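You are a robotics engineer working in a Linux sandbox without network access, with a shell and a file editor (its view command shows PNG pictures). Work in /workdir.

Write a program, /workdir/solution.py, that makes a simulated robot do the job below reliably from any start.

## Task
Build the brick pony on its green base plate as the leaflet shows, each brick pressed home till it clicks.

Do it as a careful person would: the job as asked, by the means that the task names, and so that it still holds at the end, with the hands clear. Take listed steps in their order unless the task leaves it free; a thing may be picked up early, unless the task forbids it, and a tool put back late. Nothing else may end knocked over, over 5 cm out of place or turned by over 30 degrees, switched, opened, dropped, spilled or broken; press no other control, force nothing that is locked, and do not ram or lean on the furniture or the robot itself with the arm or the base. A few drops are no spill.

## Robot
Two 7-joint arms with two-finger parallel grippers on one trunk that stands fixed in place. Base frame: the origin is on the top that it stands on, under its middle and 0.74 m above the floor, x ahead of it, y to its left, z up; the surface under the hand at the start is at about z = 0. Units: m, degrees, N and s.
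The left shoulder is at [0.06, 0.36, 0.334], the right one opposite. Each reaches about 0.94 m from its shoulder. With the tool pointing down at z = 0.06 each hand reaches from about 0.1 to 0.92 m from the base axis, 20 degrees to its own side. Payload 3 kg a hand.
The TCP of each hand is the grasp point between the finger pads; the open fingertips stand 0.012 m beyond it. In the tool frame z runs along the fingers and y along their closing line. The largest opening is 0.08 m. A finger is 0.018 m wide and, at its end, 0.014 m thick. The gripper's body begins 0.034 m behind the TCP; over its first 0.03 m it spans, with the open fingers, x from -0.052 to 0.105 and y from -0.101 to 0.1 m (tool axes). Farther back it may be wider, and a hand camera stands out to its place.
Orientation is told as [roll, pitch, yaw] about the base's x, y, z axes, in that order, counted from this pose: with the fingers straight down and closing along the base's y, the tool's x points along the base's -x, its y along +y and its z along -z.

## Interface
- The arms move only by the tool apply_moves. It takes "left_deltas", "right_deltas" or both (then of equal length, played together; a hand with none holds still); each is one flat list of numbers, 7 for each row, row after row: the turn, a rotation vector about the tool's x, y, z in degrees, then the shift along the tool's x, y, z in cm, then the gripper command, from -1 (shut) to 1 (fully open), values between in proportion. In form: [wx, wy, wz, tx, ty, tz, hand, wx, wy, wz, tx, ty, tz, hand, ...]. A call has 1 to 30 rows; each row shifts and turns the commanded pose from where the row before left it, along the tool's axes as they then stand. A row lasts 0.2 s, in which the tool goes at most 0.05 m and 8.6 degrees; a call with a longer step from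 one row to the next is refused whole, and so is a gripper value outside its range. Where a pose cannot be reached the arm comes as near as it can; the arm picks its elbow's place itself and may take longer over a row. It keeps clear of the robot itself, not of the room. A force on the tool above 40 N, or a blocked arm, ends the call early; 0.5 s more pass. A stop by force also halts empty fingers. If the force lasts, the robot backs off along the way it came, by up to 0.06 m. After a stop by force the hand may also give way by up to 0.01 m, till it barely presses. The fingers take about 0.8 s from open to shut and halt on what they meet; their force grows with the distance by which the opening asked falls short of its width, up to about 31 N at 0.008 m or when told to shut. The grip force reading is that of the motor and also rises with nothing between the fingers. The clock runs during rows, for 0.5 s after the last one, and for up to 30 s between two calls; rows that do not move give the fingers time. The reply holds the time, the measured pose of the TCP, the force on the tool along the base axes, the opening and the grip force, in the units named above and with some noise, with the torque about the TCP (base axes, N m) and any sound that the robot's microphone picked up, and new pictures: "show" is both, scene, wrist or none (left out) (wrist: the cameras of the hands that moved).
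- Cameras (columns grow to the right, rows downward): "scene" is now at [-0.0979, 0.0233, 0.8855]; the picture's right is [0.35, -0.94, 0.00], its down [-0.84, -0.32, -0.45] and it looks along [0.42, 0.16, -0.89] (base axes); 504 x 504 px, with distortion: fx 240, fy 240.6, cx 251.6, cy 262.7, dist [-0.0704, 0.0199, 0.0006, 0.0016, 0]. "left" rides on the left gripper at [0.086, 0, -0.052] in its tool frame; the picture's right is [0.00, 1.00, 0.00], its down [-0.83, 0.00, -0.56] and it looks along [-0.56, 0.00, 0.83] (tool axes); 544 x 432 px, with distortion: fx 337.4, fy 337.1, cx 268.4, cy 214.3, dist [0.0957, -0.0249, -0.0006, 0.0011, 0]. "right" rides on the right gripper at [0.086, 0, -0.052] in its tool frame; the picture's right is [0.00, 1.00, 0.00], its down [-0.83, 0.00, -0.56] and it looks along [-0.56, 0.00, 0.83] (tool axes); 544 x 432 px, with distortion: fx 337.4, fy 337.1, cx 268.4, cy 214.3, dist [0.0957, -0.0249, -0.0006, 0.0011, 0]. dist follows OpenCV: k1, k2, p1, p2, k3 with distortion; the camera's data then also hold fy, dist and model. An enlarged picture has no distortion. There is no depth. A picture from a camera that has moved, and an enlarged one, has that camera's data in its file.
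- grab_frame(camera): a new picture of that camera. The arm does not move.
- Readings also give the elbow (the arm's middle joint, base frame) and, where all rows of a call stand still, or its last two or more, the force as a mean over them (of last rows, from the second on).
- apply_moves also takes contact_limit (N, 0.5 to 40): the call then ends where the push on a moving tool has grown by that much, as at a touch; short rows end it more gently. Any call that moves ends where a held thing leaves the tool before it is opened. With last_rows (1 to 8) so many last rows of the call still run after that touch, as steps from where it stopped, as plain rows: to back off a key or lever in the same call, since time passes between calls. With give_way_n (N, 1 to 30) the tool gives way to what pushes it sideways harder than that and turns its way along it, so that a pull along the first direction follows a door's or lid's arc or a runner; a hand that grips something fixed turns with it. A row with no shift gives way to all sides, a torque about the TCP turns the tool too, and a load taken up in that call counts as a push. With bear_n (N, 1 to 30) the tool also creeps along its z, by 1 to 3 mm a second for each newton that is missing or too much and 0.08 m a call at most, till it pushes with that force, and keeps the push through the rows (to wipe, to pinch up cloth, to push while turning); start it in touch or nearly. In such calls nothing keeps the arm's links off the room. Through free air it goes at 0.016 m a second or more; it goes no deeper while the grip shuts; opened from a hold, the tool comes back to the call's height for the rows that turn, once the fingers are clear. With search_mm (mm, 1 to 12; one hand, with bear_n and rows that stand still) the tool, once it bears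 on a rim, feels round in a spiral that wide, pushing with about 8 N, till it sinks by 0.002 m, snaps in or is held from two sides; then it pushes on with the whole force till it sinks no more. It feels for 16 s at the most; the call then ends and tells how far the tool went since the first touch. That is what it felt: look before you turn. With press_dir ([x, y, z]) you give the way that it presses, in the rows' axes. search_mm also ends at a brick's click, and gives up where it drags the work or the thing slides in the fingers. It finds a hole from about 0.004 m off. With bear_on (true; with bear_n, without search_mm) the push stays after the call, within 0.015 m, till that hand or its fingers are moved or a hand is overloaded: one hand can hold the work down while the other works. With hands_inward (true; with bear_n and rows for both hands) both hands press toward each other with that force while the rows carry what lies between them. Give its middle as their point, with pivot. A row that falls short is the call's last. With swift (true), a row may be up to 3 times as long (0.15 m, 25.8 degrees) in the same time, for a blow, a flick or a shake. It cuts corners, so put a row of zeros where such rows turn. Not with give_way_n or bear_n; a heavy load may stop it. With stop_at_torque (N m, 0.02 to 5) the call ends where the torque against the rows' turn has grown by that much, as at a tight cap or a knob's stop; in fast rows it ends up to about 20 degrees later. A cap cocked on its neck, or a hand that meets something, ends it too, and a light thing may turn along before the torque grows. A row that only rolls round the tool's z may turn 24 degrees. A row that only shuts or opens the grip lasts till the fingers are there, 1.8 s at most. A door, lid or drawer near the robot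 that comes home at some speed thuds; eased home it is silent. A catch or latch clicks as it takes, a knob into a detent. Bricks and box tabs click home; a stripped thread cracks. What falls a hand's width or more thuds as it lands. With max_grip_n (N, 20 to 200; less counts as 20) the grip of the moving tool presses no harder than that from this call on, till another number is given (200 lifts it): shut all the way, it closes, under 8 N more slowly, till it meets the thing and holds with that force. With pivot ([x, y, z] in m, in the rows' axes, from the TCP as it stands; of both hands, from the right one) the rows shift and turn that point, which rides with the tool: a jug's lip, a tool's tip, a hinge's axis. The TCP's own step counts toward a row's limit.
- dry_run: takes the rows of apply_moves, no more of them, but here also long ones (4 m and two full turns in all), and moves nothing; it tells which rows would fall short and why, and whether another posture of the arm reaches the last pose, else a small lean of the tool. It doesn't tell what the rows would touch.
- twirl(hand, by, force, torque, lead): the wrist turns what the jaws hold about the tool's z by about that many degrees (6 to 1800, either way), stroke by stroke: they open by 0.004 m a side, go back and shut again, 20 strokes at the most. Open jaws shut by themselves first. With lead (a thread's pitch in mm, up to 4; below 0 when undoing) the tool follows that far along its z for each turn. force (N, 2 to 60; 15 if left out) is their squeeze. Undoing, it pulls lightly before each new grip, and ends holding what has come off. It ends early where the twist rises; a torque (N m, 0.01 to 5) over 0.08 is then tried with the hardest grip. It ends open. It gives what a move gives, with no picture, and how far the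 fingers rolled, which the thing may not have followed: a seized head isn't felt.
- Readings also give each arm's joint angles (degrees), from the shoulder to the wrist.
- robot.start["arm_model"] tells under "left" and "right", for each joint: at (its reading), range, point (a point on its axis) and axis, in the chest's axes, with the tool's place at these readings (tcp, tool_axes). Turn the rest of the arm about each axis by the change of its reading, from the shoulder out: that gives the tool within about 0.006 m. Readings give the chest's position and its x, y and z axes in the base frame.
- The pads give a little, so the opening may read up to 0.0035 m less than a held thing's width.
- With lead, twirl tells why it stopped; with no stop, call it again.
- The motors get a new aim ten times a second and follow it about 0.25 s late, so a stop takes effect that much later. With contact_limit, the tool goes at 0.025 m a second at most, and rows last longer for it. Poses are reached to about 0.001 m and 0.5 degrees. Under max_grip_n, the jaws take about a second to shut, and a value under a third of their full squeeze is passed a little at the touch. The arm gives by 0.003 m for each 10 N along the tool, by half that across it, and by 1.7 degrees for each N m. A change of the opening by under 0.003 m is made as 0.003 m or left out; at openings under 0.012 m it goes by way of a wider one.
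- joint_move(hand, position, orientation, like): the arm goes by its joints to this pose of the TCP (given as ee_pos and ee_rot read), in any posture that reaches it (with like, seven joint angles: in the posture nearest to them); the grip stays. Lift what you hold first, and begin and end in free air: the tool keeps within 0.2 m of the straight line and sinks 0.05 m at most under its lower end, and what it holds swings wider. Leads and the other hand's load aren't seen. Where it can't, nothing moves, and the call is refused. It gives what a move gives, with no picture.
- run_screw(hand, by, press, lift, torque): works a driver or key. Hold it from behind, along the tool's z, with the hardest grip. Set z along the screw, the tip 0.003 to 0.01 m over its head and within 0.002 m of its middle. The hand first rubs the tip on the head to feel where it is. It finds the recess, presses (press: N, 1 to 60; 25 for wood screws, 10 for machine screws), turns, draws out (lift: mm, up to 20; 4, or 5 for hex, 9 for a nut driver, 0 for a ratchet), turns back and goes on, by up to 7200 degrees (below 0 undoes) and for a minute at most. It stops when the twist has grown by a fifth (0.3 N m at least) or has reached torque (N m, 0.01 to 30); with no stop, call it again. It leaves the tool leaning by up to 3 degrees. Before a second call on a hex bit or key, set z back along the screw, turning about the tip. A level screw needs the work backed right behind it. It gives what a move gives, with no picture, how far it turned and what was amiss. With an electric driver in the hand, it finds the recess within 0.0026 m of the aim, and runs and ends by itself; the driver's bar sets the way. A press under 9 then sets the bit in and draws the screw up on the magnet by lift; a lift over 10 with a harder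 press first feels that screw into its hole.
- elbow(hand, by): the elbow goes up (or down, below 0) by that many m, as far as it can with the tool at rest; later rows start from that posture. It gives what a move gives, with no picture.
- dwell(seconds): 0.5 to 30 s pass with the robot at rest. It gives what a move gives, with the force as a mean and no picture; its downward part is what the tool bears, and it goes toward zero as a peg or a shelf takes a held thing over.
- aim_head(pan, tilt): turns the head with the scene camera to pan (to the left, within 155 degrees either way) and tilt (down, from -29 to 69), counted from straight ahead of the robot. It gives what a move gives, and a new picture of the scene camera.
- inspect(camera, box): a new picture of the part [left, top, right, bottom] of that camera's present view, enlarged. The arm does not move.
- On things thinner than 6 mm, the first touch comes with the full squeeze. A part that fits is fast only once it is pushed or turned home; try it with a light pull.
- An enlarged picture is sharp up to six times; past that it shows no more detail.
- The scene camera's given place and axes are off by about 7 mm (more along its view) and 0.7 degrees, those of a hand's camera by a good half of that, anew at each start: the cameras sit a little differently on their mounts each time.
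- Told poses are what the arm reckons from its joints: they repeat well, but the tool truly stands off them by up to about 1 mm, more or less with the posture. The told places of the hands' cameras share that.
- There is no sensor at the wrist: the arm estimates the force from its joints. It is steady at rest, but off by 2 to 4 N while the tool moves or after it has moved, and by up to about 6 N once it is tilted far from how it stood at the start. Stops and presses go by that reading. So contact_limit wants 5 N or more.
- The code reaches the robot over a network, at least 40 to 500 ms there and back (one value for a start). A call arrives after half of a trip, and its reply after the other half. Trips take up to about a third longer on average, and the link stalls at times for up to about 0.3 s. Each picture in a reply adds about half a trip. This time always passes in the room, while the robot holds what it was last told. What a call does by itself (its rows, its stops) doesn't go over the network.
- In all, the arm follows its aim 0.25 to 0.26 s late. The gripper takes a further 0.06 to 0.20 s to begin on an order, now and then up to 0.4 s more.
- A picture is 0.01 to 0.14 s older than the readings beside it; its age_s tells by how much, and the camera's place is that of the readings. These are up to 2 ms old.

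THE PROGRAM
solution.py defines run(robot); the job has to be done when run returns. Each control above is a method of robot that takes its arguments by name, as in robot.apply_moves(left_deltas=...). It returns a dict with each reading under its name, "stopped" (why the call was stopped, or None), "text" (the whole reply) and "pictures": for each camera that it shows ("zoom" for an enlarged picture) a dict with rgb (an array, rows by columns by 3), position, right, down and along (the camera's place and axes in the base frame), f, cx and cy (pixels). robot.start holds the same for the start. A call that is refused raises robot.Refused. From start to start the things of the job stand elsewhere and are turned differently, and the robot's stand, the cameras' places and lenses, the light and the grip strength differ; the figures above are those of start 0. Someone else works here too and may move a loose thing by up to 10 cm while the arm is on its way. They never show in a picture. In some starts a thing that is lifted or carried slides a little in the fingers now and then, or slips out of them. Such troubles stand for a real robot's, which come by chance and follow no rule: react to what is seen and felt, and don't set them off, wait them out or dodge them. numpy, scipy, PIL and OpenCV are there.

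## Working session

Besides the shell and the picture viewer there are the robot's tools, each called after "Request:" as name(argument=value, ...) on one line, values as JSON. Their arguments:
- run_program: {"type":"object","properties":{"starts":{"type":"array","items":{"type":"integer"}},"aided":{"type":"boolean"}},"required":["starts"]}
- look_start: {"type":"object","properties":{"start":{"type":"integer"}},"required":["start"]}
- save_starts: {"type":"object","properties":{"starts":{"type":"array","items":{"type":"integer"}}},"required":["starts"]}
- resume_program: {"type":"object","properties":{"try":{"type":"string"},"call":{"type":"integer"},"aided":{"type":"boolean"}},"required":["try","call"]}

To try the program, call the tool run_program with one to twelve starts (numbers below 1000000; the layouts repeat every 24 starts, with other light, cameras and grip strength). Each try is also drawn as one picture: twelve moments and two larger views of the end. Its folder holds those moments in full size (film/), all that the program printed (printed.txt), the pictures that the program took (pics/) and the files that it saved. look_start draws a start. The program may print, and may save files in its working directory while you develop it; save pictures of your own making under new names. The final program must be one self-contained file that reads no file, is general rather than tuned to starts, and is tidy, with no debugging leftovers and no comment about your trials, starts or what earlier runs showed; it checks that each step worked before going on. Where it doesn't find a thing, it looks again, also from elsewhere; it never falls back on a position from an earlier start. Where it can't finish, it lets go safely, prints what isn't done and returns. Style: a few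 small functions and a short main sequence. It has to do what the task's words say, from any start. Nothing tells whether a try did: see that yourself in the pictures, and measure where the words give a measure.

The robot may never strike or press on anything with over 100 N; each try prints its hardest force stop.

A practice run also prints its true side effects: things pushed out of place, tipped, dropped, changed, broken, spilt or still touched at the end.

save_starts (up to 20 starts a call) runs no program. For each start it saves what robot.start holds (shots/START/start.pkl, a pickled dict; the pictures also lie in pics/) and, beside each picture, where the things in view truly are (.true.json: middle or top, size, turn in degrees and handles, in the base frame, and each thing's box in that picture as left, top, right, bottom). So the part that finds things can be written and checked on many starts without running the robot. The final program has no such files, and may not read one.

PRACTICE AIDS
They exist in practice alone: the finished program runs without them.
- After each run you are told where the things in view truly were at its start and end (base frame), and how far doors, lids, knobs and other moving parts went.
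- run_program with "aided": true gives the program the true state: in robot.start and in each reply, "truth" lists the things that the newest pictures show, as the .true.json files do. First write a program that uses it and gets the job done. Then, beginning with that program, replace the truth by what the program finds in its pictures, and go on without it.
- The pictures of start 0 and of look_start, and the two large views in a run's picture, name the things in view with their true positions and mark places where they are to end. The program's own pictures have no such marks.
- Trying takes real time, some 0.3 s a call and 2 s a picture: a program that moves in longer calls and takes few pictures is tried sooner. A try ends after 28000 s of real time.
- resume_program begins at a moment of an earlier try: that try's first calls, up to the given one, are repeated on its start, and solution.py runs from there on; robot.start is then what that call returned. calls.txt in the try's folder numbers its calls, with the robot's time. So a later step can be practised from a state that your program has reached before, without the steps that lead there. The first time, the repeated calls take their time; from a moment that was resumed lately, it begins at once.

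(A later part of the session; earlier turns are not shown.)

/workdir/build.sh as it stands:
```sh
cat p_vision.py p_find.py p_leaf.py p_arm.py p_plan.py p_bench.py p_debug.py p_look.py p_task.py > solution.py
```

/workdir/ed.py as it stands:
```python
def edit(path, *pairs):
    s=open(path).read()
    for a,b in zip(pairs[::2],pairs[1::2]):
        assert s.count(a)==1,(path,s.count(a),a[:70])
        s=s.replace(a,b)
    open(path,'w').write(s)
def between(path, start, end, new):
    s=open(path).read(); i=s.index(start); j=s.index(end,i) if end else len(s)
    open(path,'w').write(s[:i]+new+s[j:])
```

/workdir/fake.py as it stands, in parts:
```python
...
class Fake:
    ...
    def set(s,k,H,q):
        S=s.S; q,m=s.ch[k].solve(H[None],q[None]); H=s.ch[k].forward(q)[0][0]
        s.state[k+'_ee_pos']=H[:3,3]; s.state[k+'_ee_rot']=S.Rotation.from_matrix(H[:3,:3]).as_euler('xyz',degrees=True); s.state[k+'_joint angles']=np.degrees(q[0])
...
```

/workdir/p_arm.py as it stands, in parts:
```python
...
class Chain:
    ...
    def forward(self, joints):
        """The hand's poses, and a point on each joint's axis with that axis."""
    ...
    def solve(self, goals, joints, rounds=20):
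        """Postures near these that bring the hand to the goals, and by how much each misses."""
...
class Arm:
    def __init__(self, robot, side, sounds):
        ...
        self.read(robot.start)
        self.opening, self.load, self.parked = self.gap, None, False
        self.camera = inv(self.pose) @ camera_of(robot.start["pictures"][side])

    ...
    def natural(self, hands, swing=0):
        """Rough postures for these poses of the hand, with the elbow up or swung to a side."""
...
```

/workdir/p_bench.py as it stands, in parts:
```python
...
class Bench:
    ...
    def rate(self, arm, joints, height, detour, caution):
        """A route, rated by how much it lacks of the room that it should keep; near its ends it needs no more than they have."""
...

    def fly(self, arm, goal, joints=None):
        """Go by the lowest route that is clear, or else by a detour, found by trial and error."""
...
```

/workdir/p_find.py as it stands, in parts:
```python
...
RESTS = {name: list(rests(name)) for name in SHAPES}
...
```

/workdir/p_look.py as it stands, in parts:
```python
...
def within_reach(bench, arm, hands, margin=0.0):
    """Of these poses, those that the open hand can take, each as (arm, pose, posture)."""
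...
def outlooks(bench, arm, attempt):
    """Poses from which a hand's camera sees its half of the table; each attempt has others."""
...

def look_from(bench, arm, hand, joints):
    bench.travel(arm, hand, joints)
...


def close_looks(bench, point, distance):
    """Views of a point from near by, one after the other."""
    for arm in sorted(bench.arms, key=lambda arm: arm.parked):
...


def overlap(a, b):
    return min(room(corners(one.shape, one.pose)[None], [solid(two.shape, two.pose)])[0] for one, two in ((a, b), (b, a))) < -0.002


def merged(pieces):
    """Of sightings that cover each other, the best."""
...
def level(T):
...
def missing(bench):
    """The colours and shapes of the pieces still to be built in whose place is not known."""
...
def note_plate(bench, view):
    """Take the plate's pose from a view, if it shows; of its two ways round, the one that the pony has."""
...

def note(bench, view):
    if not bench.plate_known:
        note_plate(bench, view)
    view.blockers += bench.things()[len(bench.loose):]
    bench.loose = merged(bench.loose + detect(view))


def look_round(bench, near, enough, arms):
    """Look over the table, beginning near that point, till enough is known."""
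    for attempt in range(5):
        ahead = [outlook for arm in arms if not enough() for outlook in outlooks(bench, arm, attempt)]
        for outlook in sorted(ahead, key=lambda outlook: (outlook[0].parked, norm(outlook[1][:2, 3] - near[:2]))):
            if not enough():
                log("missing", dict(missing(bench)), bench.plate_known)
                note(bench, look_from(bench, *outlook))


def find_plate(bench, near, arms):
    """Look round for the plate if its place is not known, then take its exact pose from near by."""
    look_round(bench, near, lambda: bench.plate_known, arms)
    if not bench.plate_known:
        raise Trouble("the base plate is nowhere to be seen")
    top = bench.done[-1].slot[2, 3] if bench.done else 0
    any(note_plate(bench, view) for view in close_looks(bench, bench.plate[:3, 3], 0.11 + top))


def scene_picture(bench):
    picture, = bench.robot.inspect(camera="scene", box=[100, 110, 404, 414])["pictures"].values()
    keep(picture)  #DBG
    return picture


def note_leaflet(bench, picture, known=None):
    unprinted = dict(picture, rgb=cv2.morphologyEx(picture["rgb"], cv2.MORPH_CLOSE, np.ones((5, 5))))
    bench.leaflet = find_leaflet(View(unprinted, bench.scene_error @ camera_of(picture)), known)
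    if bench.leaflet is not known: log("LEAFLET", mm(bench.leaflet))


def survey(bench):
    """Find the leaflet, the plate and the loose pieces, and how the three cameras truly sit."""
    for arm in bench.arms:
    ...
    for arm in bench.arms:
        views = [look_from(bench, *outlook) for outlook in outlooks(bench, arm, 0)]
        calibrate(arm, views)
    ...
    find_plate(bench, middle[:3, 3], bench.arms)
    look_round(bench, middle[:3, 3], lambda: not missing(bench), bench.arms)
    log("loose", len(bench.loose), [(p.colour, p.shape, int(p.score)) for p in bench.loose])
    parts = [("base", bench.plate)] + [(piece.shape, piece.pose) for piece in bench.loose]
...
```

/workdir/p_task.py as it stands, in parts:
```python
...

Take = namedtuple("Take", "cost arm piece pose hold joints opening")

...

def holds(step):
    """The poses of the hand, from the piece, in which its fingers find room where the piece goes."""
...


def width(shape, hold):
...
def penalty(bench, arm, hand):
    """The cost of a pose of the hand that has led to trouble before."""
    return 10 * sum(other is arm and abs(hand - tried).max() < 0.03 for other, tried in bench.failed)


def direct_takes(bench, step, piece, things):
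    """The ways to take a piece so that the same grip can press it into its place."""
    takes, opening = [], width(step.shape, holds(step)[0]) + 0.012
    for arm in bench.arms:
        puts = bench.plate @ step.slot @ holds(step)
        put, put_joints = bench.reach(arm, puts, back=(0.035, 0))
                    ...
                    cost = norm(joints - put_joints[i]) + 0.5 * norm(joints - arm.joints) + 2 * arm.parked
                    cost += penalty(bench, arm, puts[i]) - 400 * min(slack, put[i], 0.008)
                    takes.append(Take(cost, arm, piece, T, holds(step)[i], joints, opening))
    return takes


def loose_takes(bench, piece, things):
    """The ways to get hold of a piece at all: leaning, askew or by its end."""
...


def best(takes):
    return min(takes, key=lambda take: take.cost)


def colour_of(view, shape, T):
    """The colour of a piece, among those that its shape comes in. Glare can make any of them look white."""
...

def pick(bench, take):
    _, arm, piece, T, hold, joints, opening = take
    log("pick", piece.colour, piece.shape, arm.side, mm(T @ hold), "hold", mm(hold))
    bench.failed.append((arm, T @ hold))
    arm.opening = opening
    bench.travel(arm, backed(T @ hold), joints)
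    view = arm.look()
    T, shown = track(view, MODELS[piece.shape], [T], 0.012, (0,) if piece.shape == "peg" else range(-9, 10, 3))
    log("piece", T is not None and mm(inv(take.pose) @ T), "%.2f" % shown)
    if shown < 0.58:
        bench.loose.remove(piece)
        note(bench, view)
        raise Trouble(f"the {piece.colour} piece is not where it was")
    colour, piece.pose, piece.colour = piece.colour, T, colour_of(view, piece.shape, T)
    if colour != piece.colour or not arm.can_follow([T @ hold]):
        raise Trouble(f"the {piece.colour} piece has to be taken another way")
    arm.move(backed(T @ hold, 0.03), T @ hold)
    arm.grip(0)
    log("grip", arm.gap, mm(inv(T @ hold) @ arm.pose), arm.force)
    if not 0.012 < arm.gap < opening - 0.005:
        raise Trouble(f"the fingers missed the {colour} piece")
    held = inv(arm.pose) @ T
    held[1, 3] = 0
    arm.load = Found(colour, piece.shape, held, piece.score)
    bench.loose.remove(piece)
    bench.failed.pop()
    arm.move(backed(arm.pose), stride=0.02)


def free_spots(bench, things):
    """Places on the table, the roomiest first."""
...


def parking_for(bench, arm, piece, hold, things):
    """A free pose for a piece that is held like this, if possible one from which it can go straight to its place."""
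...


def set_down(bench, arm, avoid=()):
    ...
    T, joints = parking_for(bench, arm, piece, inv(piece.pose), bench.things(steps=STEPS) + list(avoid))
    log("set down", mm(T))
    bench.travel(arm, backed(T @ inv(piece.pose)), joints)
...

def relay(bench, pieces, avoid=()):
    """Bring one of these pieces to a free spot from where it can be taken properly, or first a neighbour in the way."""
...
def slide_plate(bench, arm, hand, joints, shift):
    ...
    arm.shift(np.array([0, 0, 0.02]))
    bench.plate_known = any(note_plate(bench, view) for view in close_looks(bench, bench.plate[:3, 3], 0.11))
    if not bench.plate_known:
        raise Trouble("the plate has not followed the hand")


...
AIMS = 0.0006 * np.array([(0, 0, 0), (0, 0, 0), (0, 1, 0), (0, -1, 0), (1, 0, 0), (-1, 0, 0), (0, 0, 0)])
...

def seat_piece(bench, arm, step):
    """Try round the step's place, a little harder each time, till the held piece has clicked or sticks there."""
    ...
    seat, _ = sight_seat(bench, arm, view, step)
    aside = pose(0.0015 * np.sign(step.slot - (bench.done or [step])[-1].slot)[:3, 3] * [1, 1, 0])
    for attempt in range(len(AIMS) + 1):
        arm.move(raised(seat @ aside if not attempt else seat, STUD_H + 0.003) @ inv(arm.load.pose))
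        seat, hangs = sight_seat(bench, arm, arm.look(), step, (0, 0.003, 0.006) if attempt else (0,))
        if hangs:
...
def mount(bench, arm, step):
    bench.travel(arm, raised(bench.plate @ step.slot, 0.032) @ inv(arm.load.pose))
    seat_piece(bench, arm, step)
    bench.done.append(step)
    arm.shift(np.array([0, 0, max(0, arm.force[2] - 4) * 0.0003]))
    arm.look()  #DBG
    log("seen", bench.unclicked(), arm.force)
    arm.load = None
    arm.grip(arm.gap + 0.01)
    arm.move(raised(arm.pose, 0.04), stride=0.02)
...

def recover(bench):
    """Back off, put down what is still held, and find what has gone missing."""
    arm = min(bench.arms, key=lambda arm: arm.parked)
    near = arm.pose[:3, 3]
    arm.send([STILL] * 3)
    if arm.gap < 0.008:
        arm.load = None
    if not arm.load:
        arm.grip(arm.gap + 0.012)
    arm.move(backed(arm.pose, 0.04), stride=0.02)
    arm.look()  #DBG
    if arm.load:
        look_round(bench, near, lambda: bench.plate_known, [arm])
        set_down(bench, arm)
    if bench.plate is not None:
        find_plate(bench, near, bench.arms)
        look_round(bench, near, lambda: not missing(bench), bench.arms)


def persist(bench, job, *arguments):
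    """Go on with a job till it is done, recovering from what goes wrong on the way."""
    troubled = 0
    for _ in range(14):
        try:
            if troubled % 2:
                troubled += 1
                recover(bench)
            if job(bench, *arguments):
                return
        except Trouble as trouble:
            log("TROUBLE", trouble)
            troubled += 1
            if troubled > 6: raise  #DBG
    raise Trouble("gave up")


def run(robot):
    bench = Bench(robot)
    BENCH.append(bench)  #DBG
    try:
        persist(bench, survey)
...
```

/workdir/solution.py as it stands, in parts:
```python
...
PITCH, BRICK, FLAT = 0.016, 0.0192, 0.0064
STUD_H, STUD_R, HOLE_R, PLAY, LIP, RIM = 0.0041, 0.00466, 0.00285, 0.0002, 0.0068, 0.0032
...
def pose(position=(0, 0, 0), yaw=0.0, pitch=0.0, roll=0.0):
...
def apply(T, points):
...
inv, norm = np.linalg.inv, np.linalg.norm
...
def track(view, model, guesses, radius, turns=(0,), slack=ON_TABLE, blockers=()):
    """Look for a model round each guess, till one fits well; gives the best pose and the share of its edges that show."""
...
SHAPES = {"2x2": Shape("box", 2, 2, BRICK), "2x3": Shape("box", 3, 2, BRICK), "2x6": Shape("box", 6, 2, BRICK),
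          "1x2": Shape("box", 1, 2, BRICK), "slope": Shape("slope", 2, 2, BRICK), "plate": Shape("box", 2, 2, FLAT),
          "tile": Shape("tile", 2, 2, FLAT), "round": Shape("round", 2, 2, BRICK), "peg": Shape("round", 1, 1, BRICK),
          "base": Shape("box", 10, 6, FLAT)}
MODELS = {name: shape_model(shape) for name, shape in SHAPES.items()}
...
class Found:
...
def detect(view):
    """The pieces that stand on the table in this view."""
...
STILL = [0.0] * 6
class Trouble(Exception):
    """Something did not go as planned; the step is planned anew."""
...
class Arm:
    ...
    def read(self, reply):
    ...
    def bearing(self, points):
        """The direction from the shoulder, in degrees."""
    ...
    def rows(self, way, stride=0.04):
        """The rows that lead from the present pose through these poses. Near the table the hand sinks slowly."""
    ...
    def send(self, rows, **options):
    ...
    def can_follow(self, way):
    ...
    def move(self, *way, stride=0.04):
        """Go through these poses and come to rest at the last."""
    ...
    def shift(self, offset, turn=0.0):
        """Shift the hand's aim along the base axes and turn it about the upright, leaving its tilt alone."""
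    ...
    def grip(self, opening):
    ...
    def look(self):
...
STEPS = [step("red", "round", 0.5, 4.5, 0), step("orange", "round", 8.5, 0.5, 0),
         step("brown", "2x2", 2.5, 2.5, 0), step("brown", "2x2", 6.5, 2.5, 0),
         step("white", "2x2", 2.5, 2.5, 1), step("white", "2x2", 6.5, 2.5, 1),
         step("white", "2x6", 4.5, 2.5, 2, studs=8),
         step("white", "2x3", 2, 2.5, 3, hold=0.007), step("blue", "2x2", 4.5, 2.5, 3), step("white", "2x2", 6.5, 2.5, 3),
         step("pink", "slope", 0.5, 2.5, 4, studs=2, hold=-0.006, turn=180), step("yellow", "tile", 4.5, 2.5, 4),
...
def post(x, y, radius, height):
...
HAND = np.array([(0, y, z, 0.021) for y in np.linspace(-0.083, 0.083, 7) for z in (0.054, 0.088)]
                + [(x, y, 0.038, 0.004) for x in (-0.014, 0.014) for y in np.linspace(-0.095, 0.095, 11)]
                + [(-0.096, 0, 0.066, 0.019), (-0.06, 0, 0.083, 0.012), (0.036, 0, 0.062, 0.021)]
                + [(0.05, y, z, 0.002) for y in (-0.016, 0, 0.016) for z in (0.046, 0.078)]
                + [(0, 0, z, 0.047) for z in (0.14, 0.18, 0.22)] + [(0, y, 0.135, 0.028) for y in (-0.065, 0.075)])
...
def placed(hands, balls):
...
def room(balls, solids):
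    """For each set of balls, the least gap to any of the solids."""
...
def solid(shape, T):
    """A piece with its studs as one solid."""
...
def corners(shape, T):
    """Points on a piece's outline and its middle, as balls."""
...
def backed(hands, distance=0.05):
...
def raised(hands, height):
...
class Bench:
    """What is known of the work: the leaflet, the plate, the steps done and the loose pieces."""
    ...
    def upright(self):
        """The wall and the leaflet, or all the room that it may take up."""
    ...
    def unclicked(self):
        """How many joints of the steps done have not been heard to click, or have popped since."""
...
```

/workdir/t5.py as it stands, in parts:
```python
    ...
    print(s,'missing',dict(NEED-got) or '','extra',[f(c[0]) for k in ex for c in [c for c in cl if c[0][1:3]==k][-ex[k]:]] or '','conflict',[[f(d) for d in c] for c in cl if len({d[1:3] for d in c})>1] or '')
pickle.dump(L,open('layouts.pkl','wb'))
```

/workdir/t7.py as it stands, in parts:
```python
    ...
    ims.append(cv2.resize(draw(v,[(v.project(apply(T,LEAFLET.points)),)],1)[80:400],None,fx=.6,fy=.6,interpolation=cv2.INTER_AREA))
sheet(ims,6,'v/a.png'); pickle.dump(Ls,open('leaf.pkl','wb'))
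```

```bash
cd /workdir && python - <<'E'
from ed import *
between('p_look.py','def look_from(','def overlap(','''def looks(bench, outlooks):
    """The views from these outlooks, one after the other, but for those that the arm does not get to."""
    for arm, hand, joints in outlooks:
        with contextlib.suppress(Trouble):
            bench.travel(arm, hand, joints)
            yield arm.look()


def close_looks(bench, point, distance):
    for arm in sorted(bench.arms, key=lambda arm: arm.parked):
        hands = [pose(point, arm.bearing(point) + turn, lean) @ pose((-0.025, 0, distance))
                 for lean in (15, 30, 45, 0) for turn in (0, 60, -60)]
        yield from looks(bench, within_reach(bench, arm, hands, 0.005)[:2])


def far_looks(bench, near, arms):
    """Views of the whole table, over and over from other places, beginning near that point."""
    for attempt in range(5):
        ahead = [outlook for arm in arms for outlook in outlooks(bench, arm, attempt)]
        yield from looks(bench, sorted(ahead, key=lambda outlook: (outlook[0].parked, norm(outlook[1][:2, 3] - near[:2]))))


''')
between('p_look.py','def note(bench','def scene_picture','''def note(bench, view):
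    """Take what a view shows into what is known. Gives the pieces that are new."""
    if not bench.plate_known:
        note_plate(bench, view)
    view.blockers += bench.things()[len(bench.loose):]
    known, bench.loose = bench.loose, merged(bench.loose + detect(view, bench.upset))
    return [piece for piece in bench.loose if not any(overlap(piece, other) for other in known)]


def confirm(bench, piece):
    """Replace a sighting by what shows in its place from near by."""
    for view in itertools.islice(close_looks(bench, piece.pose[:3, 3], 0.1), 2):
        bench.loose = [other for other in bench.loose if not overlap(piece, other)]
        if any(overlap(piece, other) for other in note(bench, view)):
            return


def find_pieces(bench, views):
    """Go through these views till no piece is missing."""
    for view in views if missing(bench) else ():
        log("missing", dict(missing(bench)))
        for piece in note(bench, view):
            log("  found", piece.colour, piece.shape, piece.rest, mm(piece.pose), int(piece.score))
            confirm(bench, piece)
            log("  confirmed", [(p.colour, p.shape, p.rest, int(p.score)) for p in bench.loose if overlap(p, piece)])
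        if not missing(bench):
            return


def find_strays(bench, near):
    """Look for pieces that have fallen or been moved, first round that point."""
    bench.upset |= set(missing(bench))
    find_pieces(bench, itertools.chain(itertools.islice(close_looks(bench, near * [1, 1, 0], 0.2), 2), far_looks(bench, near, bench.arms)))


def find_plate(bench, near, arms):
    """Look for the plate where it was, and else all over the table; take its exact pose from near by."""
    views = far_looks(bench, near, arms)
    while True:
        top = bench.done[-1].slot[2, 3] if bench.done else 0
        if bench.plate is not None and any(note_plate(bench, view) for view in close_looks(bench, bench.plate[:3, 3], 0.11 + top, arms)):
            return
        if not any(note_plate(bench, view) for view in views):
            raise Trouble("the base plate is nowhere to be seen")


''')
edit('p_look.py','''def close_looks(bench, point, distance):
    for arm in sorted(bench.arms, key=lambda arm: arm.parked):''','''def close_looks(bench, point, distance, arms=None):
    for arm in sorted(arms or bench.arms, key=lambda arm: arm.parked):''',
'''        views = [look_from(bench, *outlook) for outlook in outlooks(bench, arm, 0)]''','''        views = list(looks(bench, outlooks(bench, arm, 0)))''',
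'''    look_round(bench, middle[:3, 3], lambda: not missing(bench), bench.arms)
''','''    find_pieces(bench, far_looks(bench, middle[:3, 3], bench.arms, 1))
''',
'''def far_looks(bench, near, arms):''','''def far_looks(bench, near, arms, first=0):''',
'''    for attempt in range(5):
        ahead''','''    for attempt in range(first, 5):
        ahead''',
'''    views = far_looks(bench, near, arms)
    while True:
        top = bench.done[-1].slot[2, 3] if bench.done else 0
        if bench.plate is not None and any(note_plate(bench, view) for view in close_looks(bench, bench.plate[:3, 3], 0.11 + top, arms)):
            return
        if not any(note_plate(bench, view) for view in views):
            raise Trouble("the base plate is nowhere to be seen")
''','''    def shows(views):
        return any(note_plate(bench, view) for view in views)

    distance = 0.11 + (bench.done[-1].slot[2, 3] if bench.done else 0)
    if bench.plate is None or not shows(close_looks(bench, bench.plate[:3, 3], distance, arms)):
        if not (bench.plate_known or shows(far_looks(bench, near, arms))):
            raise Trouble("the base plate is nowhere to be seen")
        shows(close_looks(bench, bench.plate[:3, 3], distance, arms))
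''')

between('p_task.py','Take = namedtuple','def holds(','''# Hold is the pose of the hand from the piece; held is the pose of the piece in the hand, once the jaws have squared it.
Take = namedtuple("Take", "cost arm piece pose hold held joints opening")
# How far a hand may lean, and how far it then grips towards a piece's end.
GRIPS = [(0, 0), (15, 0), (28, 0), (38, 0), (-28, 0), (-28, -0.5), *itertools.product((46, 51, 56), (0, 0.5, 1))]


def grip_height(shape):
    return 0.018 if SHAPES[shape].height == BRICK else 0.0126


def lowest(lean):
    """How far a leaning hand reaches below its grasp point."""
    return -apply(pose(pitch=lean), [(-0.009, 0, -0.012), (0.009, 0, -0.012), (0.053, 0, 0.045), (-0.11, 0, 0.054)])[:, 2].min()


''')
edit('p_task.py','''Take(cost, arm, piece, T, holds(step)[i], joints, opening)''','''Take(cost, arm, piece, T, holds(step)[i], inv(holds(step)[i]), joints, opening)''',
'''    for arm in bench.arms:
        puts = bench''','''    for arm in bench.arms if piece.rest == 0 else ():
        puts = bench''',
'''400 * min(slack, put[i], 0.008)''','''400 * min(slack, put[i], 0.01)''')
between('p_task.py','def loose_takes','def best(','''def release(piece):
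    """The pose of the hand in which to let go of a held piece over the origin: one that has tumbled is tipped towards upright."""
    rest = RESTS[piece.shape][piece.rest].pose
    up = (rest @ inv(piece.pose))[2]
    now, turn = np.degrees(np.arctan2(-up[0], up[2])), 78 if abs(rest[2, 2]) < 0.5 else 90
    leans = [now] + [lean for lean in (now + turn, now - turn) if -35 < lean < 64]
    lean = max(leans, key=lambda lean: (pose(pitch=lean) @ piece.pose)[2, 2].round(1))
    points = apply(pose(pitch=lean) @ piece.pose, MODELS[piece.shape].points)
    return pose(np.r_[-points.mean(0)[:2], max(lowest(lean), -points[:, 2].min())], 0, lean)


def loose_holds(piece):
    """The ways to grip a piece at all (leaning, askew or by its end), each as cost, hold and held."""
    shape, (rest, model, _) = SHAPES[piece.shape], RESTS[piece.shape][piece.rest]
    top, slope = model.points[:, 2].max(), shape.form == "slope" and piece.rest == 0
    for (lean, end), yaw in itertools.product(GRIPS, range(0, 360, 15)):
        period = 180 if slope or (shape.form == "round" and piece.rest > 1) else 90
        askew = 0 if shape.form == "round" and piece.rest < 2 else (yaw + period / 2) % period - period / 2
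        height = max(lowest(lean) + 0.0006, top - 0.012 if piece.rest else grip_height(piece.shape))
        if abs(askew) <= 30 and (height < 0.016 or top > 0.012):
            along = end * (0.015 if np.ptp(apply(pose(yaw=askew - yaw), model.points)[:, 0]) > 0.028 else 0.004)
            hold, square = (inv(rest) @ pose((-0.004 * slope, 0, height), turn) @ pose((along, 0, 0), 0, lean) for turn in (yaw, yaw - askew))
            left = release(replace(piece, pose=inv(square))) @ inv(square)
            if room(placed(hold[None], HAND), [solid(piece.shape, np.eye(4))])[0] > 0.001:
                fall = apply(left, MODELS[piece.shape].points)[:, 2].min()
                yield abs(lean) / 15 + abs(askew) / 10 + abs(end) + 200 * fall - 9 * left[2, 2], hold, inv(square)


def loose_takes(bench, piece, things):
    takes, ways = [], defaultdict(list)
    for cost, hold, held in loose_holds(piece):
        ways[round(width(piece.shape, hold) + 0.014, 2)].append((cost, hold, held))
    for (opening, some), arm in itertools.product(ways.items(), bench.arms):
        hands = np.array([piece.pose @ hold for _, hold, _ in some])
        for (cost, hold, held), hand, slack, joints in zip(some, hands, *bench.reach(arm, hands, things, opening)):
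            if slack > 0 and opening <= 0.08:
                cost += penalty(bench, arm, hand) - 400 * min(slack, 0.01)
                takes.append(Take(cost, arm, piece, piece.pose, hold, held, joints, opening))
    return takes


''')
between('p_task.py','def pick(','def free_spots','''def pick(bench, take):
    _, arm, piece, T, hold, held, joints, opening = take
    log("pick", piece.colour, piece.shape, piece.rest, arm.side, mm(T @ hold), "hold", mm(hold))
    bench.failed.append((arm, T @ hold))
    arm.opening = opening
    bench.travel(arm, backed(T @ hold), joints)
    view, (rest, model, yaws) = arm.look(), RESTS[piece.shape][piece.rest]
    T, shown = track(view, model, [T @ inv(rest)], 0.012, range(-9, 10, 3) if len(yaws) > 1 else (0,))
    log("piece", T is not None and mm(rest @ inv(take.pose) @ T), "%.2f" % shown)
    if shown < 0.58:
        bench.loose.remove(piece)
        raise Trouble(f"the {piece.colour} piece is not where it was")
    colour, piece.pose, piece.colour = piece.colour, T @ rest, colour_of(view, piece.shape, T @ rest)
    hand = piece.pose @ hold
    if colour != piece.colour or not arm.can_follow([hand]):
        raise Trouble(f"the {piece.colour} piece has to be taken another way")
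    arm.move(backed(hand, 0.03), hand)
    arm.grip(0)
    log("grip", arm.gap, mm(inv(hand) @ arm.pose), arm.force)
    bench.loose.remove(piece)
    if not 0.012 < arm.gap < opening - 0.005:
        raise Trouble(f"the fingers missed the {colour} piece")
    arm.load = replace(piece, pose=pose((inv(arm.pose) @ hand)[:3, 3] * [1, 0, 1]) @ held)
    bench.failed.pop()
    arm.move(backed(arm.pose), stride=0.02)


''')
between('p_task.py','def parking_for','def relay(','''def parking_for(bench, arm, piece, things):
    """Where the hand can put down a held piece, if possible so that it can go straight to its place from there."""
    step = next(step for step in STEPS[len(bench.done):] + STEPS if (step.colour, step.shape) == (piece.colour, piece.shape))
    hands = np.array([pose(spot, arm.bearing(spot) + turn) for spot in free_spots(bench, things)[:120:2]
                      for turn in (0, 35, -35, 70, -70)]) @ release(piece)
    slack, joints = bench.reach(arm, hands, things, width(piece.shape, inv(piece.pose)) + 0.016)
    good = [i for i in np.flatnonzero(slack > 0.006) if not penalty(bench, arm, hands[i])
            and room(corners(piece.shape, hands[i] @ piece.pose)[None], things)[0] > 0.018]
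    if not good:
        raise Trouble("there is no room to set a piece down")
    i = next((i for i in good[:60] if direct_takes(bench, step, replace(piece, pose=hands[i] @ piece.pose), things)), good[0])
    return hands[i], joints[i]


def set_down(bench, arm, avoid=()):
    piece = arm.load
    hand, joints = parking_for(bench, arm, piece, bench.things(steps=STEPS) + list(avoid))
    log("set down", mm(hand), "piece", mm(hand @ piece.pose))
    bench.failed.append((arm, hand))
    bench.travel(arm, backed(hand), joints)
    arm.send(arm.rows([hand]) + [STILL], contact_limit=12)
    short = norm((arm.pose - hand)[:3, 3])
    if short > 0.025:
        raise Trouble("the piece did not come down on the table")
    bench.failed.pop()
    arm.load = None
    arm.grip(arm.gap + 0.012)
    arm.move(backed(arm.pose), stride=0.02)
    if piece.rest or short > 0.004:
        return find_strays(bench, hand[:3, 3])
    bench.loose.append(replace(piece, pose=level(hand @ piece.pose)))


''')
edit('p_task.py','''    bench.plate_known = any(note_plate(bench, view) for view in close_looks(bench, bench.plate[:3, 3], 0.11))
    if not bench.plate_known:
        raise Trouble("the plate has not followed the hand")
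''','''    find_plate(bench, hand[:3, 3], bench.arms)
''',
'''    aside = pose(0.0015 * np.sign(step.slot - (bench.done or [step])[-1].slot)[:3, 3] * [1, 1, 0])
    for attempt in range(len(AIMS) + 1):
        arm.move(raised(seat @ aside if not attempt else seat, STUD_H + 0.003) @ inv(arm.load.pose))
''','''    way = [raised(seat @ aside(step, 0.002), height) for height in (0.028, STUD_H + 0.003)]
    for attempt in range(len(AIMS) + 1):
        arm.move(*np.array([raised(seat, STUD_H + 0.003)] if attempt else way) @ inv(arm.load.pose))
''',
'''def seat_piece(''','''def aside(step, distance):
    """A shift of a step's piece, away from the piece before it."""
    towards = inv(step.slot) @ STEPS[STEPS.index(step) - 1].slot
    return pose(-distance * np.sign(towards[:3, 3].round(3)) * [1, 1, 0] * (abs(towards[2, 3]) < 0.001))


def seat_piece(''',
'''    bench.travel(arm, raised(bench.plate @ step.slot, 0.032) @ inv(arm.load.pose))''','''    bench.travel(arm, raised(bench.plate @ step.slot @ aside(step, 0.002), 0.032) @ inv(arm.load.pose))''',
'''    log("seen", bench.unclicked(), arm.force)
    arm.load = None
''','''    log("seen", bench.unclicked(), arm.force)
''','''    bench.done.append(step)
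''','''    bench.done.append(step)
    arm.load = None
''','''    arm.look()  #DBG
    log("seen"''','''    log("seen"''')
between('p_task.py','def recover(',None,'''def recover(bench):
    """Back off, put down what is still held, and find what has gone missing."""
    arm = min(bench.arms, key=lambda arm: arm.parked)
    near = arm.pose[:3, 3]
    arm.send([STILL] * 3)
    if not arm.load:
        arm.grip(arm.gap + 0.012)
    arm.send(arm.rows([backed(arm.pose, 0.04 * (near[2] < 0.22))], 0.02) + [STILL])
    arm.look()  #DBG
    if arm.load and not bench.plate_known:
        find_plate(bench, near, [arm])
    if arm.load:
        set_down(bench, arm)
    if bench.plate is not None:
        find_strays(bench, near)
        find_plate(bench, near, bench.arms)


def persist(bench, job, *arguments):
    """Go on with a job till it is done, recovering from what goes wrong on the way."""
    trouble, troubles = None, 0
    for _ in range(20):
        try:
            if trouble:
                recover(bench)
            if job(bench, *arguments):
                return
            trouble = None
        except Trouble as error:
            log("TROUBLE", error)
            trouble, troubles = error, troubles + 1
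            if troubles == 5: raise  #DBG
            if troubles == 8:
                raise
    raise Trouble("the pieces could not be brought into a good position")


def run(robot):
    bench = Bench(robot)
    BENCH.append(bench)  #DBG
    try:
        persist(bench, survey)
        persist(bench, place_plate)
        persist(bench, clear_round_plate)
        for step in STEPS:
            persist(bench, build, step)
        for view in itertools.islice(close_looks(bench, bench.plate[:3, 3], 0.26), 2): note_plate(bench, view)  #DBG
    except Trouble as trouble:
        print("Not done:", trouble)
    for arm in bench.arms:
        with contextlib.suppress(Trouble):
            if arm.load:
                set_down(bench, arm)
            if not arm.parked:
                bench.park(arm)
    print("done", len(bench.done), bench.unclicked(), "." * 1200)  #DBG
''')
E
cat > t14.py <<'E'
# offline planner + router check on a kinematic robot
import solution as S, time, pickle, numpy as np, sys
from fake import Fake
LAY=pickle.load(open('layouts.pkl','rb')); LEAF=pickle.load(open('leaf.pkl','rb'))
V='-v' in sys.argv
def log(*a):
    if a[0] in('fly','TROUBLE') or V and a[0] in ('pick','set down'): print('    ',*a,flush=True)
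S.log=log
def place(arm,H):
    arm.robot.set(arm.side,H,arm.joints); arm.read(dict(arm.robot.state))
def pick(b,take):
    arm=take.arm; b.failed.append((arm,take.pose@take.hold)); arm.opening=take.opening; log('pick',take.piece.shape,arm.side,S.mm(take.pose@take.hold))
    b.travel(arm,S.backed(take.pose@take.hold),take.joints); b.failed.pop()
    arm.load=S.replace(take.piece,pose=take.held); b.loose.remove(take.piece); n[0]+=1; arm.opening=S.width(take.piece.shape,S.inv(take.held)); arm.gap=arm.opening
def set_down(b,arm,avoid=()):
    p=arm.load; H,j=S.parking_for(b,arm,p,b.things(steps=S.STEPS)+list(avoid)); b.travel(arm,S.backed(H),j); b.loose.append(S.replace(p,pose=S.level(H@p.pose))); arm.load=None; n[1]+=1
def slide(b,arm,hand,j,shift):
    b.travel(arm,S.backed(hand),j); b.plate=S.pose(shift)@b.plate; arm.move(S.pose(shift)@S.backed(hand)); msg.append('slide %s %s lean %.0f after %d'%(arm.side,shift.round(2),S.mm(hand)[4],n[1]))
def seat(b,arm,step): arm.move(b.plate@step.slot@S.inv(arm.load.pose))
S.pick,S.set_down,S.slide_plate,S.seat_piece=pick,set_down,slide,seat
S.note_leaflet=lambda *a:None; S.scene_picture=lambda b:None
def rec(b):
    for arm in b.arms:
        if arm.load: set_down(b,arm)
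S.recover=rec
for s in map(int,[a for a in sys.argv[1:] if a!='-v']):
    b=S.Bench(Fake(S,s)); t=time.time(); n=[0,0]; msg=[]
    b.leaflet=LEAF[s]
    L=LAY[s]; pl=[p for p in L if p[1]=='base']; b.plate=pl[0][2] if pl else S.pose((.072,.21,0),8); b.plate_known=True
    b.loose=S.merged([S.Found(*p,50) for p in L if p[1]!='base'])
    try:
        S.persist(b,S.place_plate); k=n[1]; S.persist(b,S.clear_round_plate); msg.append('cleared %d'%(n[1]-k))
        for st in S.STEPS:
            if not [p for p in b.loose if (p.colour,p.shape)==(st.colour,st.shape)]: b.done.append(st); continue
            S.persist(b,S.build,st)
    except S.Trouble as e: msg.append('FAILED %s at %d'%(e,len(b.done)))
    print(s,'relays',n[1],msg,'sim %.0f'%b.robot.state['t'],'%.0fs'%(time.time()-t),flush=True)
E
sh build.sh; export OMP_NUM_THREADS=1; (timeout 560 python t14.py 12 3 0 > a.txt 2>&1 &) ; timeout 560 python t14.py 22 17 7 > b.txt 2>&1; sleep 20; cut -c1-230 a.txt b.txt
```

```text
     fly left [340.     0.    62.6    0.     0.   -52.11] trials 9 lack 0.0095 True h 0.27 [-0.01  0.06  0.08  0.07  0.05  0.01 -0.05 -0.    0.03]
     fly right [183.96 182.53  68.    -0.    -0.     0.28] trials 12 lack 0.0000 True h 0.15 [-0.09  0.06 -0.04 -0.05 -0.01  0.04  0.04 -0.1   0.08]
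     fly right [347.38 221.15 197.2    0.    -0.   -10.39] trials 32 lack 0.0072 True h 0.15 [-0.01 -0.1   0.02 -0.03 -0.    0.02  0.01 -0.03  0.07]
12 relays 9 ['slide left [ 0.13 -0.14  0.  ] lean 46 after 3', 'cleared 0'] sim 523 90s
     fly right [ -22.01 -159.23   52.73    0.     46.   -167.98] trials 17 lack 0.0088 True h 0.31 [-0.16  0.03 -0.01  0.06 -0.06  0.05  0.01 -0.06  0.13]
     TROUBLE the right hand did not get to its place: None
     fly right [ 150. -700.  380.    0.    0.  -75.] trials 38 lack 0.0050 True h 0.15 [-0.2  -0.07  0.04  0.03 -0.18  0.07 -0.15  0.01  0.  ]
     fly left [ -22.01 -159.23   52.73    0.     46.   -167.98] trials 99 lack 0.2581 False h 0.07 [-0.07  0.1   0.13  0.11 -0.05 -0.06 -0.17  0.04  0.14]
     fly left [ -22.01 -159.23   52.73    0.     46.   -167.98] trials 99 lack 0.2687 False h 0.07 [-0.12  0.13 -0.09  0.06 -0.03 -0.03 -0.1   0.06  0.07]
     fly left [ -22.01 -159.23   52.73    0.     46.   -167.98] trials 99 lack 0.2749 False h 0.07 [ 0.14 -0.03 -0.11 -0.03  0.01  0.09 -0.17  0.03  0.03]
     TROUBLE the left arm finds no clear way
     fly left [  -9.79 -156.63   62.15    0.     28.   -167.98] trials 99 lack 0.2622 False h 0.15 [ 0.05 -0.01 -0.01 -0.01  0.02  0.06 -0.1  -0.02  0.02]
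     fly left [  -9.79 -156.63   62.15    0.     28.   -167.98] trials 99 lack 0.2557 False h 0.15 [ 0.03  0.18  0.07  0.06  0.09  0.01 -0.26 -0.08  0.02]
     fly left [  -9.79 -156.63   62.15    0.     28.   -167.98] trials 99 lack 0.2688 False h 0.15 [ 0.2  -0.04 -0.01  0.08  0.03  0.03 -0.09  0.04  0.09]
     TROUBLE the left arm finds no clear way
     fly left [ -16.94 -158.15   57.4     0.     38.   -167.98] trials 99 lack 0.2527 False h 0.23 [ 0.22  0.2   0.06  0.01  0.13 -0.   -0.2  -0.07 -0.05]
     fly left [ -16.94 -158.15   57.4     0.     38.   -167.98] trials 99 lack 0.2630 False h 0.23 [ 0.13  0.05  0.12  0.12 -0.05  0.05 -0.16  0.05 -0.15]
     fly left [ -16.94 -158.15   57.4     0.     38.   -167.98] trials 99 lack 0.2754 False h 0.23 [-0.    0.01  0.02 -0.05  0.03  0.02 -0.1  -0.03  0.01]
     TROUBLE the left arm finds no clear way
     fly right [ -24.84 -159.83   49.47    0.     51.   -167.98] trials 20 lack 0.0080 True h 0.15 [ 0.11  0.08 -0.01 -0.05 -0.16  0.21  0.   -0.05 -0.  ]
     fly right [363.06  51.28  49.47   0.    51.    53.61] trials 99 lack 0.2830 False h 0.23 [ 0.   -0.02  0.1  -0.08 -0.17 -0.06  0.12  0.01  0.  ]
     fly right [363.06  51.28  49.47   0.    51.    53.61] trials 99 lack 0.2010 False h 0.19 [-0.1   0.14 -0.13  0.07 -0.25 -0.2   0.06  0.18  0.07]
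     fly right [363.06  51.28  49.47   0.    51.    53.61] trials 99 lack 0.2961 False h 0.15 [-0.01  0.01 -0.02 -0.17 -0.1  -0.04 -0.09 -0.04  0.04]
     TROUBLE the right arm finds no clear way
3 relays 4 ['cleared 0', 'FAILED the right arm finds no clear way at 12'] sim 295 88s
     fly left [334.58 -20.79  56.4   -0.     0.    42.75] trials 17 lack 0.0000 True h 0.31 [-0.06  0.04  0.07  0.08  0.03  0.1   0.06  0.    0.1 ]
     fly left [231.82 -68.26  47.33   0.    56.   -99.63] trials 10 lack 0.0032 True h 0.15 [-0.06  0.01 -0.02 -0.04 -0.04  0.01  0.01  0.05 -0.  ]
     fly right [417.98  12.73 171.6   -0.     0.    42.75] trials 14 lack 0.0100 True h 0.07 [-0.02  0.02 -0.03 -0.02 -0.06  0.03  0.03 -0.02  0.01]
22 relays 2 ['cleared 0'] sim 403 28s
     fly left [150. 700. 380.   0.   0.  75.] trials 9 lack 0.0000 True h 0.35 [-0.05 -0.02  0.   -0.09 -0.01 -0.05 -0.03 -0.02 -0.01]
     TROUBLE the right hand did not get to its place: None
     fly right [ 282.82 -361.1    59.57   -0.    -28.   -177.03] trials 19 lack 0.0005 True h 0.19 [-0.03  0.11  0.05  0.03 -0.    0.02 -0.07 -0.08 -0.01]
17 relays 8 ['slide left [ 0.13 -0.05  0.  ] lean -0 after 0', 'cleared 1'] sim 557 68s
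     fly left [ 244.63 -279.98   52.73   -0.     46.     -0.68] trials 11 lack 0.0000 True h 0.19 [-0.04 -0.02  0.01 -0.04 -0.01 -0.01  0.02  0.01  0.01]
     fly right [385.26  95.37  52.73  -0.    46.    54.46] trials 35 lack 0.0000 True h 0.11 [ 0.08 -0.01  0.02  0.1  -0.04 -0.02 -0.01 -0.03 -0.06]
     fly right [360.    60.    68.     0.     0.    54.46] trials 27 lack 0.0000 True h 0.35 [ 0.2  -0.03  0.07  0.12 -0.07 -0.01 -0.07  0.06  0.04]
     fly right [353.67 -56.2  133.2    0.    -0.    83.8 ] trials 15 lack 0.0000 True h 0.23 [ 0.08  0.05 -0.07  0.08  0.11 -0.04 -0.02  0.04  0.  ]
     fly right [377.49 106.65  62.15  -0.   -28.   -16.47] trials 35 lack 0.0076 True h 0.35 [ 0.19 -0.05  0.18 -0.11 -0.22  0.   -0.19 -0.2   0.06]
     fly right [406.71  98.02  68.     0.     0.   163.53] trials 99 lack 0.2542 False h 0.07 [-0.03  0.02  0.02  0.13 -0.01 -0.07 -0.09  0.2  -0.03]
     fly right [406.71  98.02  68.     0.     0.   163.53] trials 99 lack 0.2658 False h 0.07 [-0.03 -0.   -0.01  0.07  0.   -0.26 -0.08  0.05 -0.09]
     fly right [406.71  98.02  68.     0.     0.   163.53] trials 99 lack 0.2779 False h 0.07 [ 0.03  0.1  -0.04  0.05 -0.   -0.06 -0.13 -0.08 -0.03]
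     TROUBLE the right arm finds no clear way
     fly right [393.29 101.98  68.     0.     0.   -16.47] trials 99 lack 0.0390 False h 0.07 [ 0.1   0.07  0.    0.39  0.2  -0.12  0.08 -0.09 -0.02]
     fly right [393.29 101.98  68.     0.     0.   -16.47] trials 99 lack 0.2547 False h 0.07 [ 0.01 -0.    0.02  0.11  0.01  0.01 -0.11 -0.02  0.07]
     fly right [393.29 101.98  68.     0.     0.   -16.47] trials 99 lack 0.2351 False h 0.07 [-0.03  0.02  0.02  0.18 -0.09 -0.04 -0.08  0.06 -0.01]
     TROUBLE the right arm finds no clear way
     fly right [ 150. -700.  380.    0.    0.  -75.] trials 15 lack 0.0008 False h 0.07 [ 0.2   0.08  0.02  0.05  0.05 -0.04  0.02  0.11  0.11]
     fly right [ 150. -700.  380.    0.    0.  -75.] trials 99 lack 0.1554 False h 0.07 [-0.07 -0.34  0.04 -0.11 -0.04  0.06 -0.01 -0.14 -0.18]
     fly right [ 150. -700.  380.    0.    0.  -75.] trials 32 lack 0.0000 True h 0.07 [ 0.11  0.12  0.    0.1   0.04 -0.06  0.12  0.22  0.2 ]
     TROUBLE the right hand did not get to its place: None
     TROUBLE the right hand did not get to its place: None
     TROUBLE the right hand did not get to its place: None
     TROUBLE the right hand did not get to its place: None
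     TROUBLE the right hand did not get to its place: None
7 relays 10 ['slide left [0.02 0.17 0.  ] lean -0 after 1', 'cleared 0', 'FAILED the right hand did not get to its place: None at 18'] sim 669 115s
```

```bash
cd /workdir && python - <<'E'
from ed import *
between('p_bench.py','    def fly(',None,'''    def find_route(self, arm, joints, caution):
        """The lowest route that is clear, or else a detour, found by trial and error."""
        routes = []
        for height in np.arange(0.07 if self.plate_known else 0.23, 0.36, 0.04):
            routes.append(self.rate(arm, joints, height, np.zeros((3, 3)), caution))
            if routes[-1].lack < 1e-5:
                break
        route = min(routes, key=lambda route: route.lack)
        for _ in range(100):
            if route.clear and route.lack < 1e-4:
                break
            change = self.dice.normal(0, 0.06, (3, 3)) * (self.dice.random((3, 1)) < 0.6) * self.dice.random()
            route = min(route, self.rate(arm, joints, route.height, route.detour + change, caution), key=lambda route: route.lack)
        if _: log("fly", arm.side, mm(arm.chain.forward(joints[None])[0][0]), "trials", _, "lack %.4f" % route.lack ** 0.5, route.clear, "h %.2f" % route.height, route.detour.ravel())
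        return route

    def fly(self, arm, goal, joints=None):
        """Go to a pose. Where no way leads there, try again from halfway back along the way that the arm came."""
        if joints is None:
            joints = arm.chain.solve(goal[None], arm.natural(goal[None]))[0][0]
        for caution in (0.005, 0.015, 0.025):
            route = self.find_route(arm, joints, caution)
            way = list(arm.chain.forward(route.postures[1:-1])[0]) + [goal]
            if route.clear and arm.can_follow(way):
                arm.parked, arm.way_back = False, []
                arm.move(*way)
                if abs(arm.joints - joints).max() > 0.35: log("posture", arm.side, np.degrees(arm.joints), np.degrees(joints))
                arm.way_back = way[:len(way) // 2 - 1:-1]
                return
            if arm.way_back and not arm.parked and norm((arm.way_back[0] - arm.pose)[:3, 3]) < 0.03:
                log("fly", "back")
                arm.move(*arm.way_back)
        raise Trouble(f"the {arm.side} arm finds no clear way")
''')
edit('p_arm.py','self.opening, self.load, self.parked = self.gap, None, False','self.opening, self.load, self.parked, self.way_back = self.gap, None, False, []')
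edit('p_task.py','''    """The cost of a pose of the hand that has led to trouble before."""
    return 10 * sum(other is arm and abs(hand - tried).max() < 0.03 for other, tried in bench.failed)''','''    """The cost of a pose of the hand that has led to trouble before, or that has the wrist behind the robot's post."""
    behind = 30 * max(0, -backed(hand, 0.2)[0, 3]) + 10 * (backed(hand, 0.2)[0, 3] < 0 > arm.sign * hand[1, 3])
    return behind + 10 * sum(other is arm and abs(hand - tried).max() < 0.03 for other, tried in bench.failed)''')
edit('fake.py','q,m=s.ch[k].solve(H[None],q[None]);','q=q*[1,1,0.85,1,1,1,1]; q,m=s.ch[k].solve(H[None],q[None]);')
E
cat > t32.py <<'E'
import solution as S, time, pickle, numpy as np, sys
from fake import Fake
LAY=pickle.load(open('layouts.pkl','rb')); LEAF=pickle.load(open('leaf.pkl','rb'))
for s in range(24):
    b=S.Bench(Fake(S,s)); b.leaflet=LEAF[s]; L=LAY[s]
    b.loose=S.merged([S.Found(*p,50) for p in L if p[1]!='base'])
    for p in b.loose:
        if min(S.norm(p.pose[:2,3]-c) for c in ([.06,.36],[.06,-.36]))<0.27 or S.norm(p.pose[:2,3])<0.2:
            T=S.loose_takes(b,p,[])
            if not T: print(s,p.shape,S.mm(p.pose)[[0,1,5]],'NONE'); continue
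            t=S.best(T); H=t.pose@t.hold; sl=b.reach(t.arm,H[None],[],t.opening)[0][0]
            if t.cost>-8 or sl<0.003: print(s,p.shape,S.mm(p.pose)[[0,1,5]].round(),len(T),t.arm.side,S.mm(H)[4:].round(),'cost %.1f slack %.4f'%(t.cost,sl),flush=True)
E
sh build.sh; export OMP_NUM_THREADS=1; time python t32.py
```

```text
1 2x6 [ 181. -217.  134.] 4 right [ 46. 119.] cost -5.5 slack 0.0039
1 round [174. 416.  45.] 27 left [56. 15.] cost -7.4 slack 0.0078
1 slope [173. 292. -26.] 40 right [ 56. -26.] cost -7.3 slack 0.0076
2 plate [ 177. -422.   77.] 18 right [ 51. -13.] cost -6.8 slack 0.0055
2 2x2 [ 63. 136.  54.] 47 right [-28. 174.] cost -7.8 slack 0.0091
3 2x2 [  13. -152.   -3.] 26 right [51. 12.] cost -3.2 slack 0.0003
3 slope [159. 439. -78.] 10 left [56. 87.] cost -5.5 slack 0.0068
4 2x2 [ 173. -368.   34.] 4 right [56. 19.] cost -3.0 slack 0.0006
4 slope [  73. -137.  113.] 1 left [ 15. -37.] cost -5.5 slack 0.0013
5 2x6 [ 251. -358.   91.] 16 right [ 56. -74.] cost -5.6 slack 0.0070
5 slope [ 88. -26. -85.] 16 left [ 46. -70.] cost -6.7 slack 0.0081
6 slope [ 162. -194.  -38.] 35 right [ 38. 112.] cost -7.5 slack 0.0103
7 2x2 [ 172. -367.   -3.] 3 right [56. -3.] cost -4.4 slack 0.0003
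7 2x2 [  45. -222.   73.] 17 right [51. 58.] cost -5.4 slack 0.0046
8 2x2 [ 109. -239.   82.] 35 right [56. 67.] cost -6.6 slack 0.0096
10 2x2 [ 143. -435.   62.] 3 right [ 56. -28.] cost -4.3 slack 0.0000
12 2x6 [  99. -181.   84.] 9 left [  0. -96.] cost -9.6 slack 0.0015
13 2x6 [ 115.65 -188.1   138.3 ] NONE
14 slope [ 213.  347. -107.] 13 left [46. 43.] cost -6.2 slack 0.0093
15 slope [ 206. -437.   46.] 25 right [46. 16.] cost -6.9 slack 0.0104
17 2x2 [ 166. -299.   76.] 21 right [ 56. -14.] cost -5.7 slack 0.0036
17 2x2 [ 160. -417.   54.] 4 right [ 56. -36.] cost -4.7 slack 0.0012
18 slope [212. 336.  99.] 37 left [ 51. -51.] cost -6.6 slack 0.0101
19 peg [ 76. 224.   1.] 26 left [ 56. -59.] cost -7.3 slack 0.0050
20 slope [189. 422.  80.] 20 left [56. 65.] cost -7.3 slack 0.0101
21 2x2 [ 158. -283.   15.] 29 right [56. 15.] cost -6.4 slack 0.0052
real	2m38.351s
user	2m33.405s
sys	0m0.693s
```

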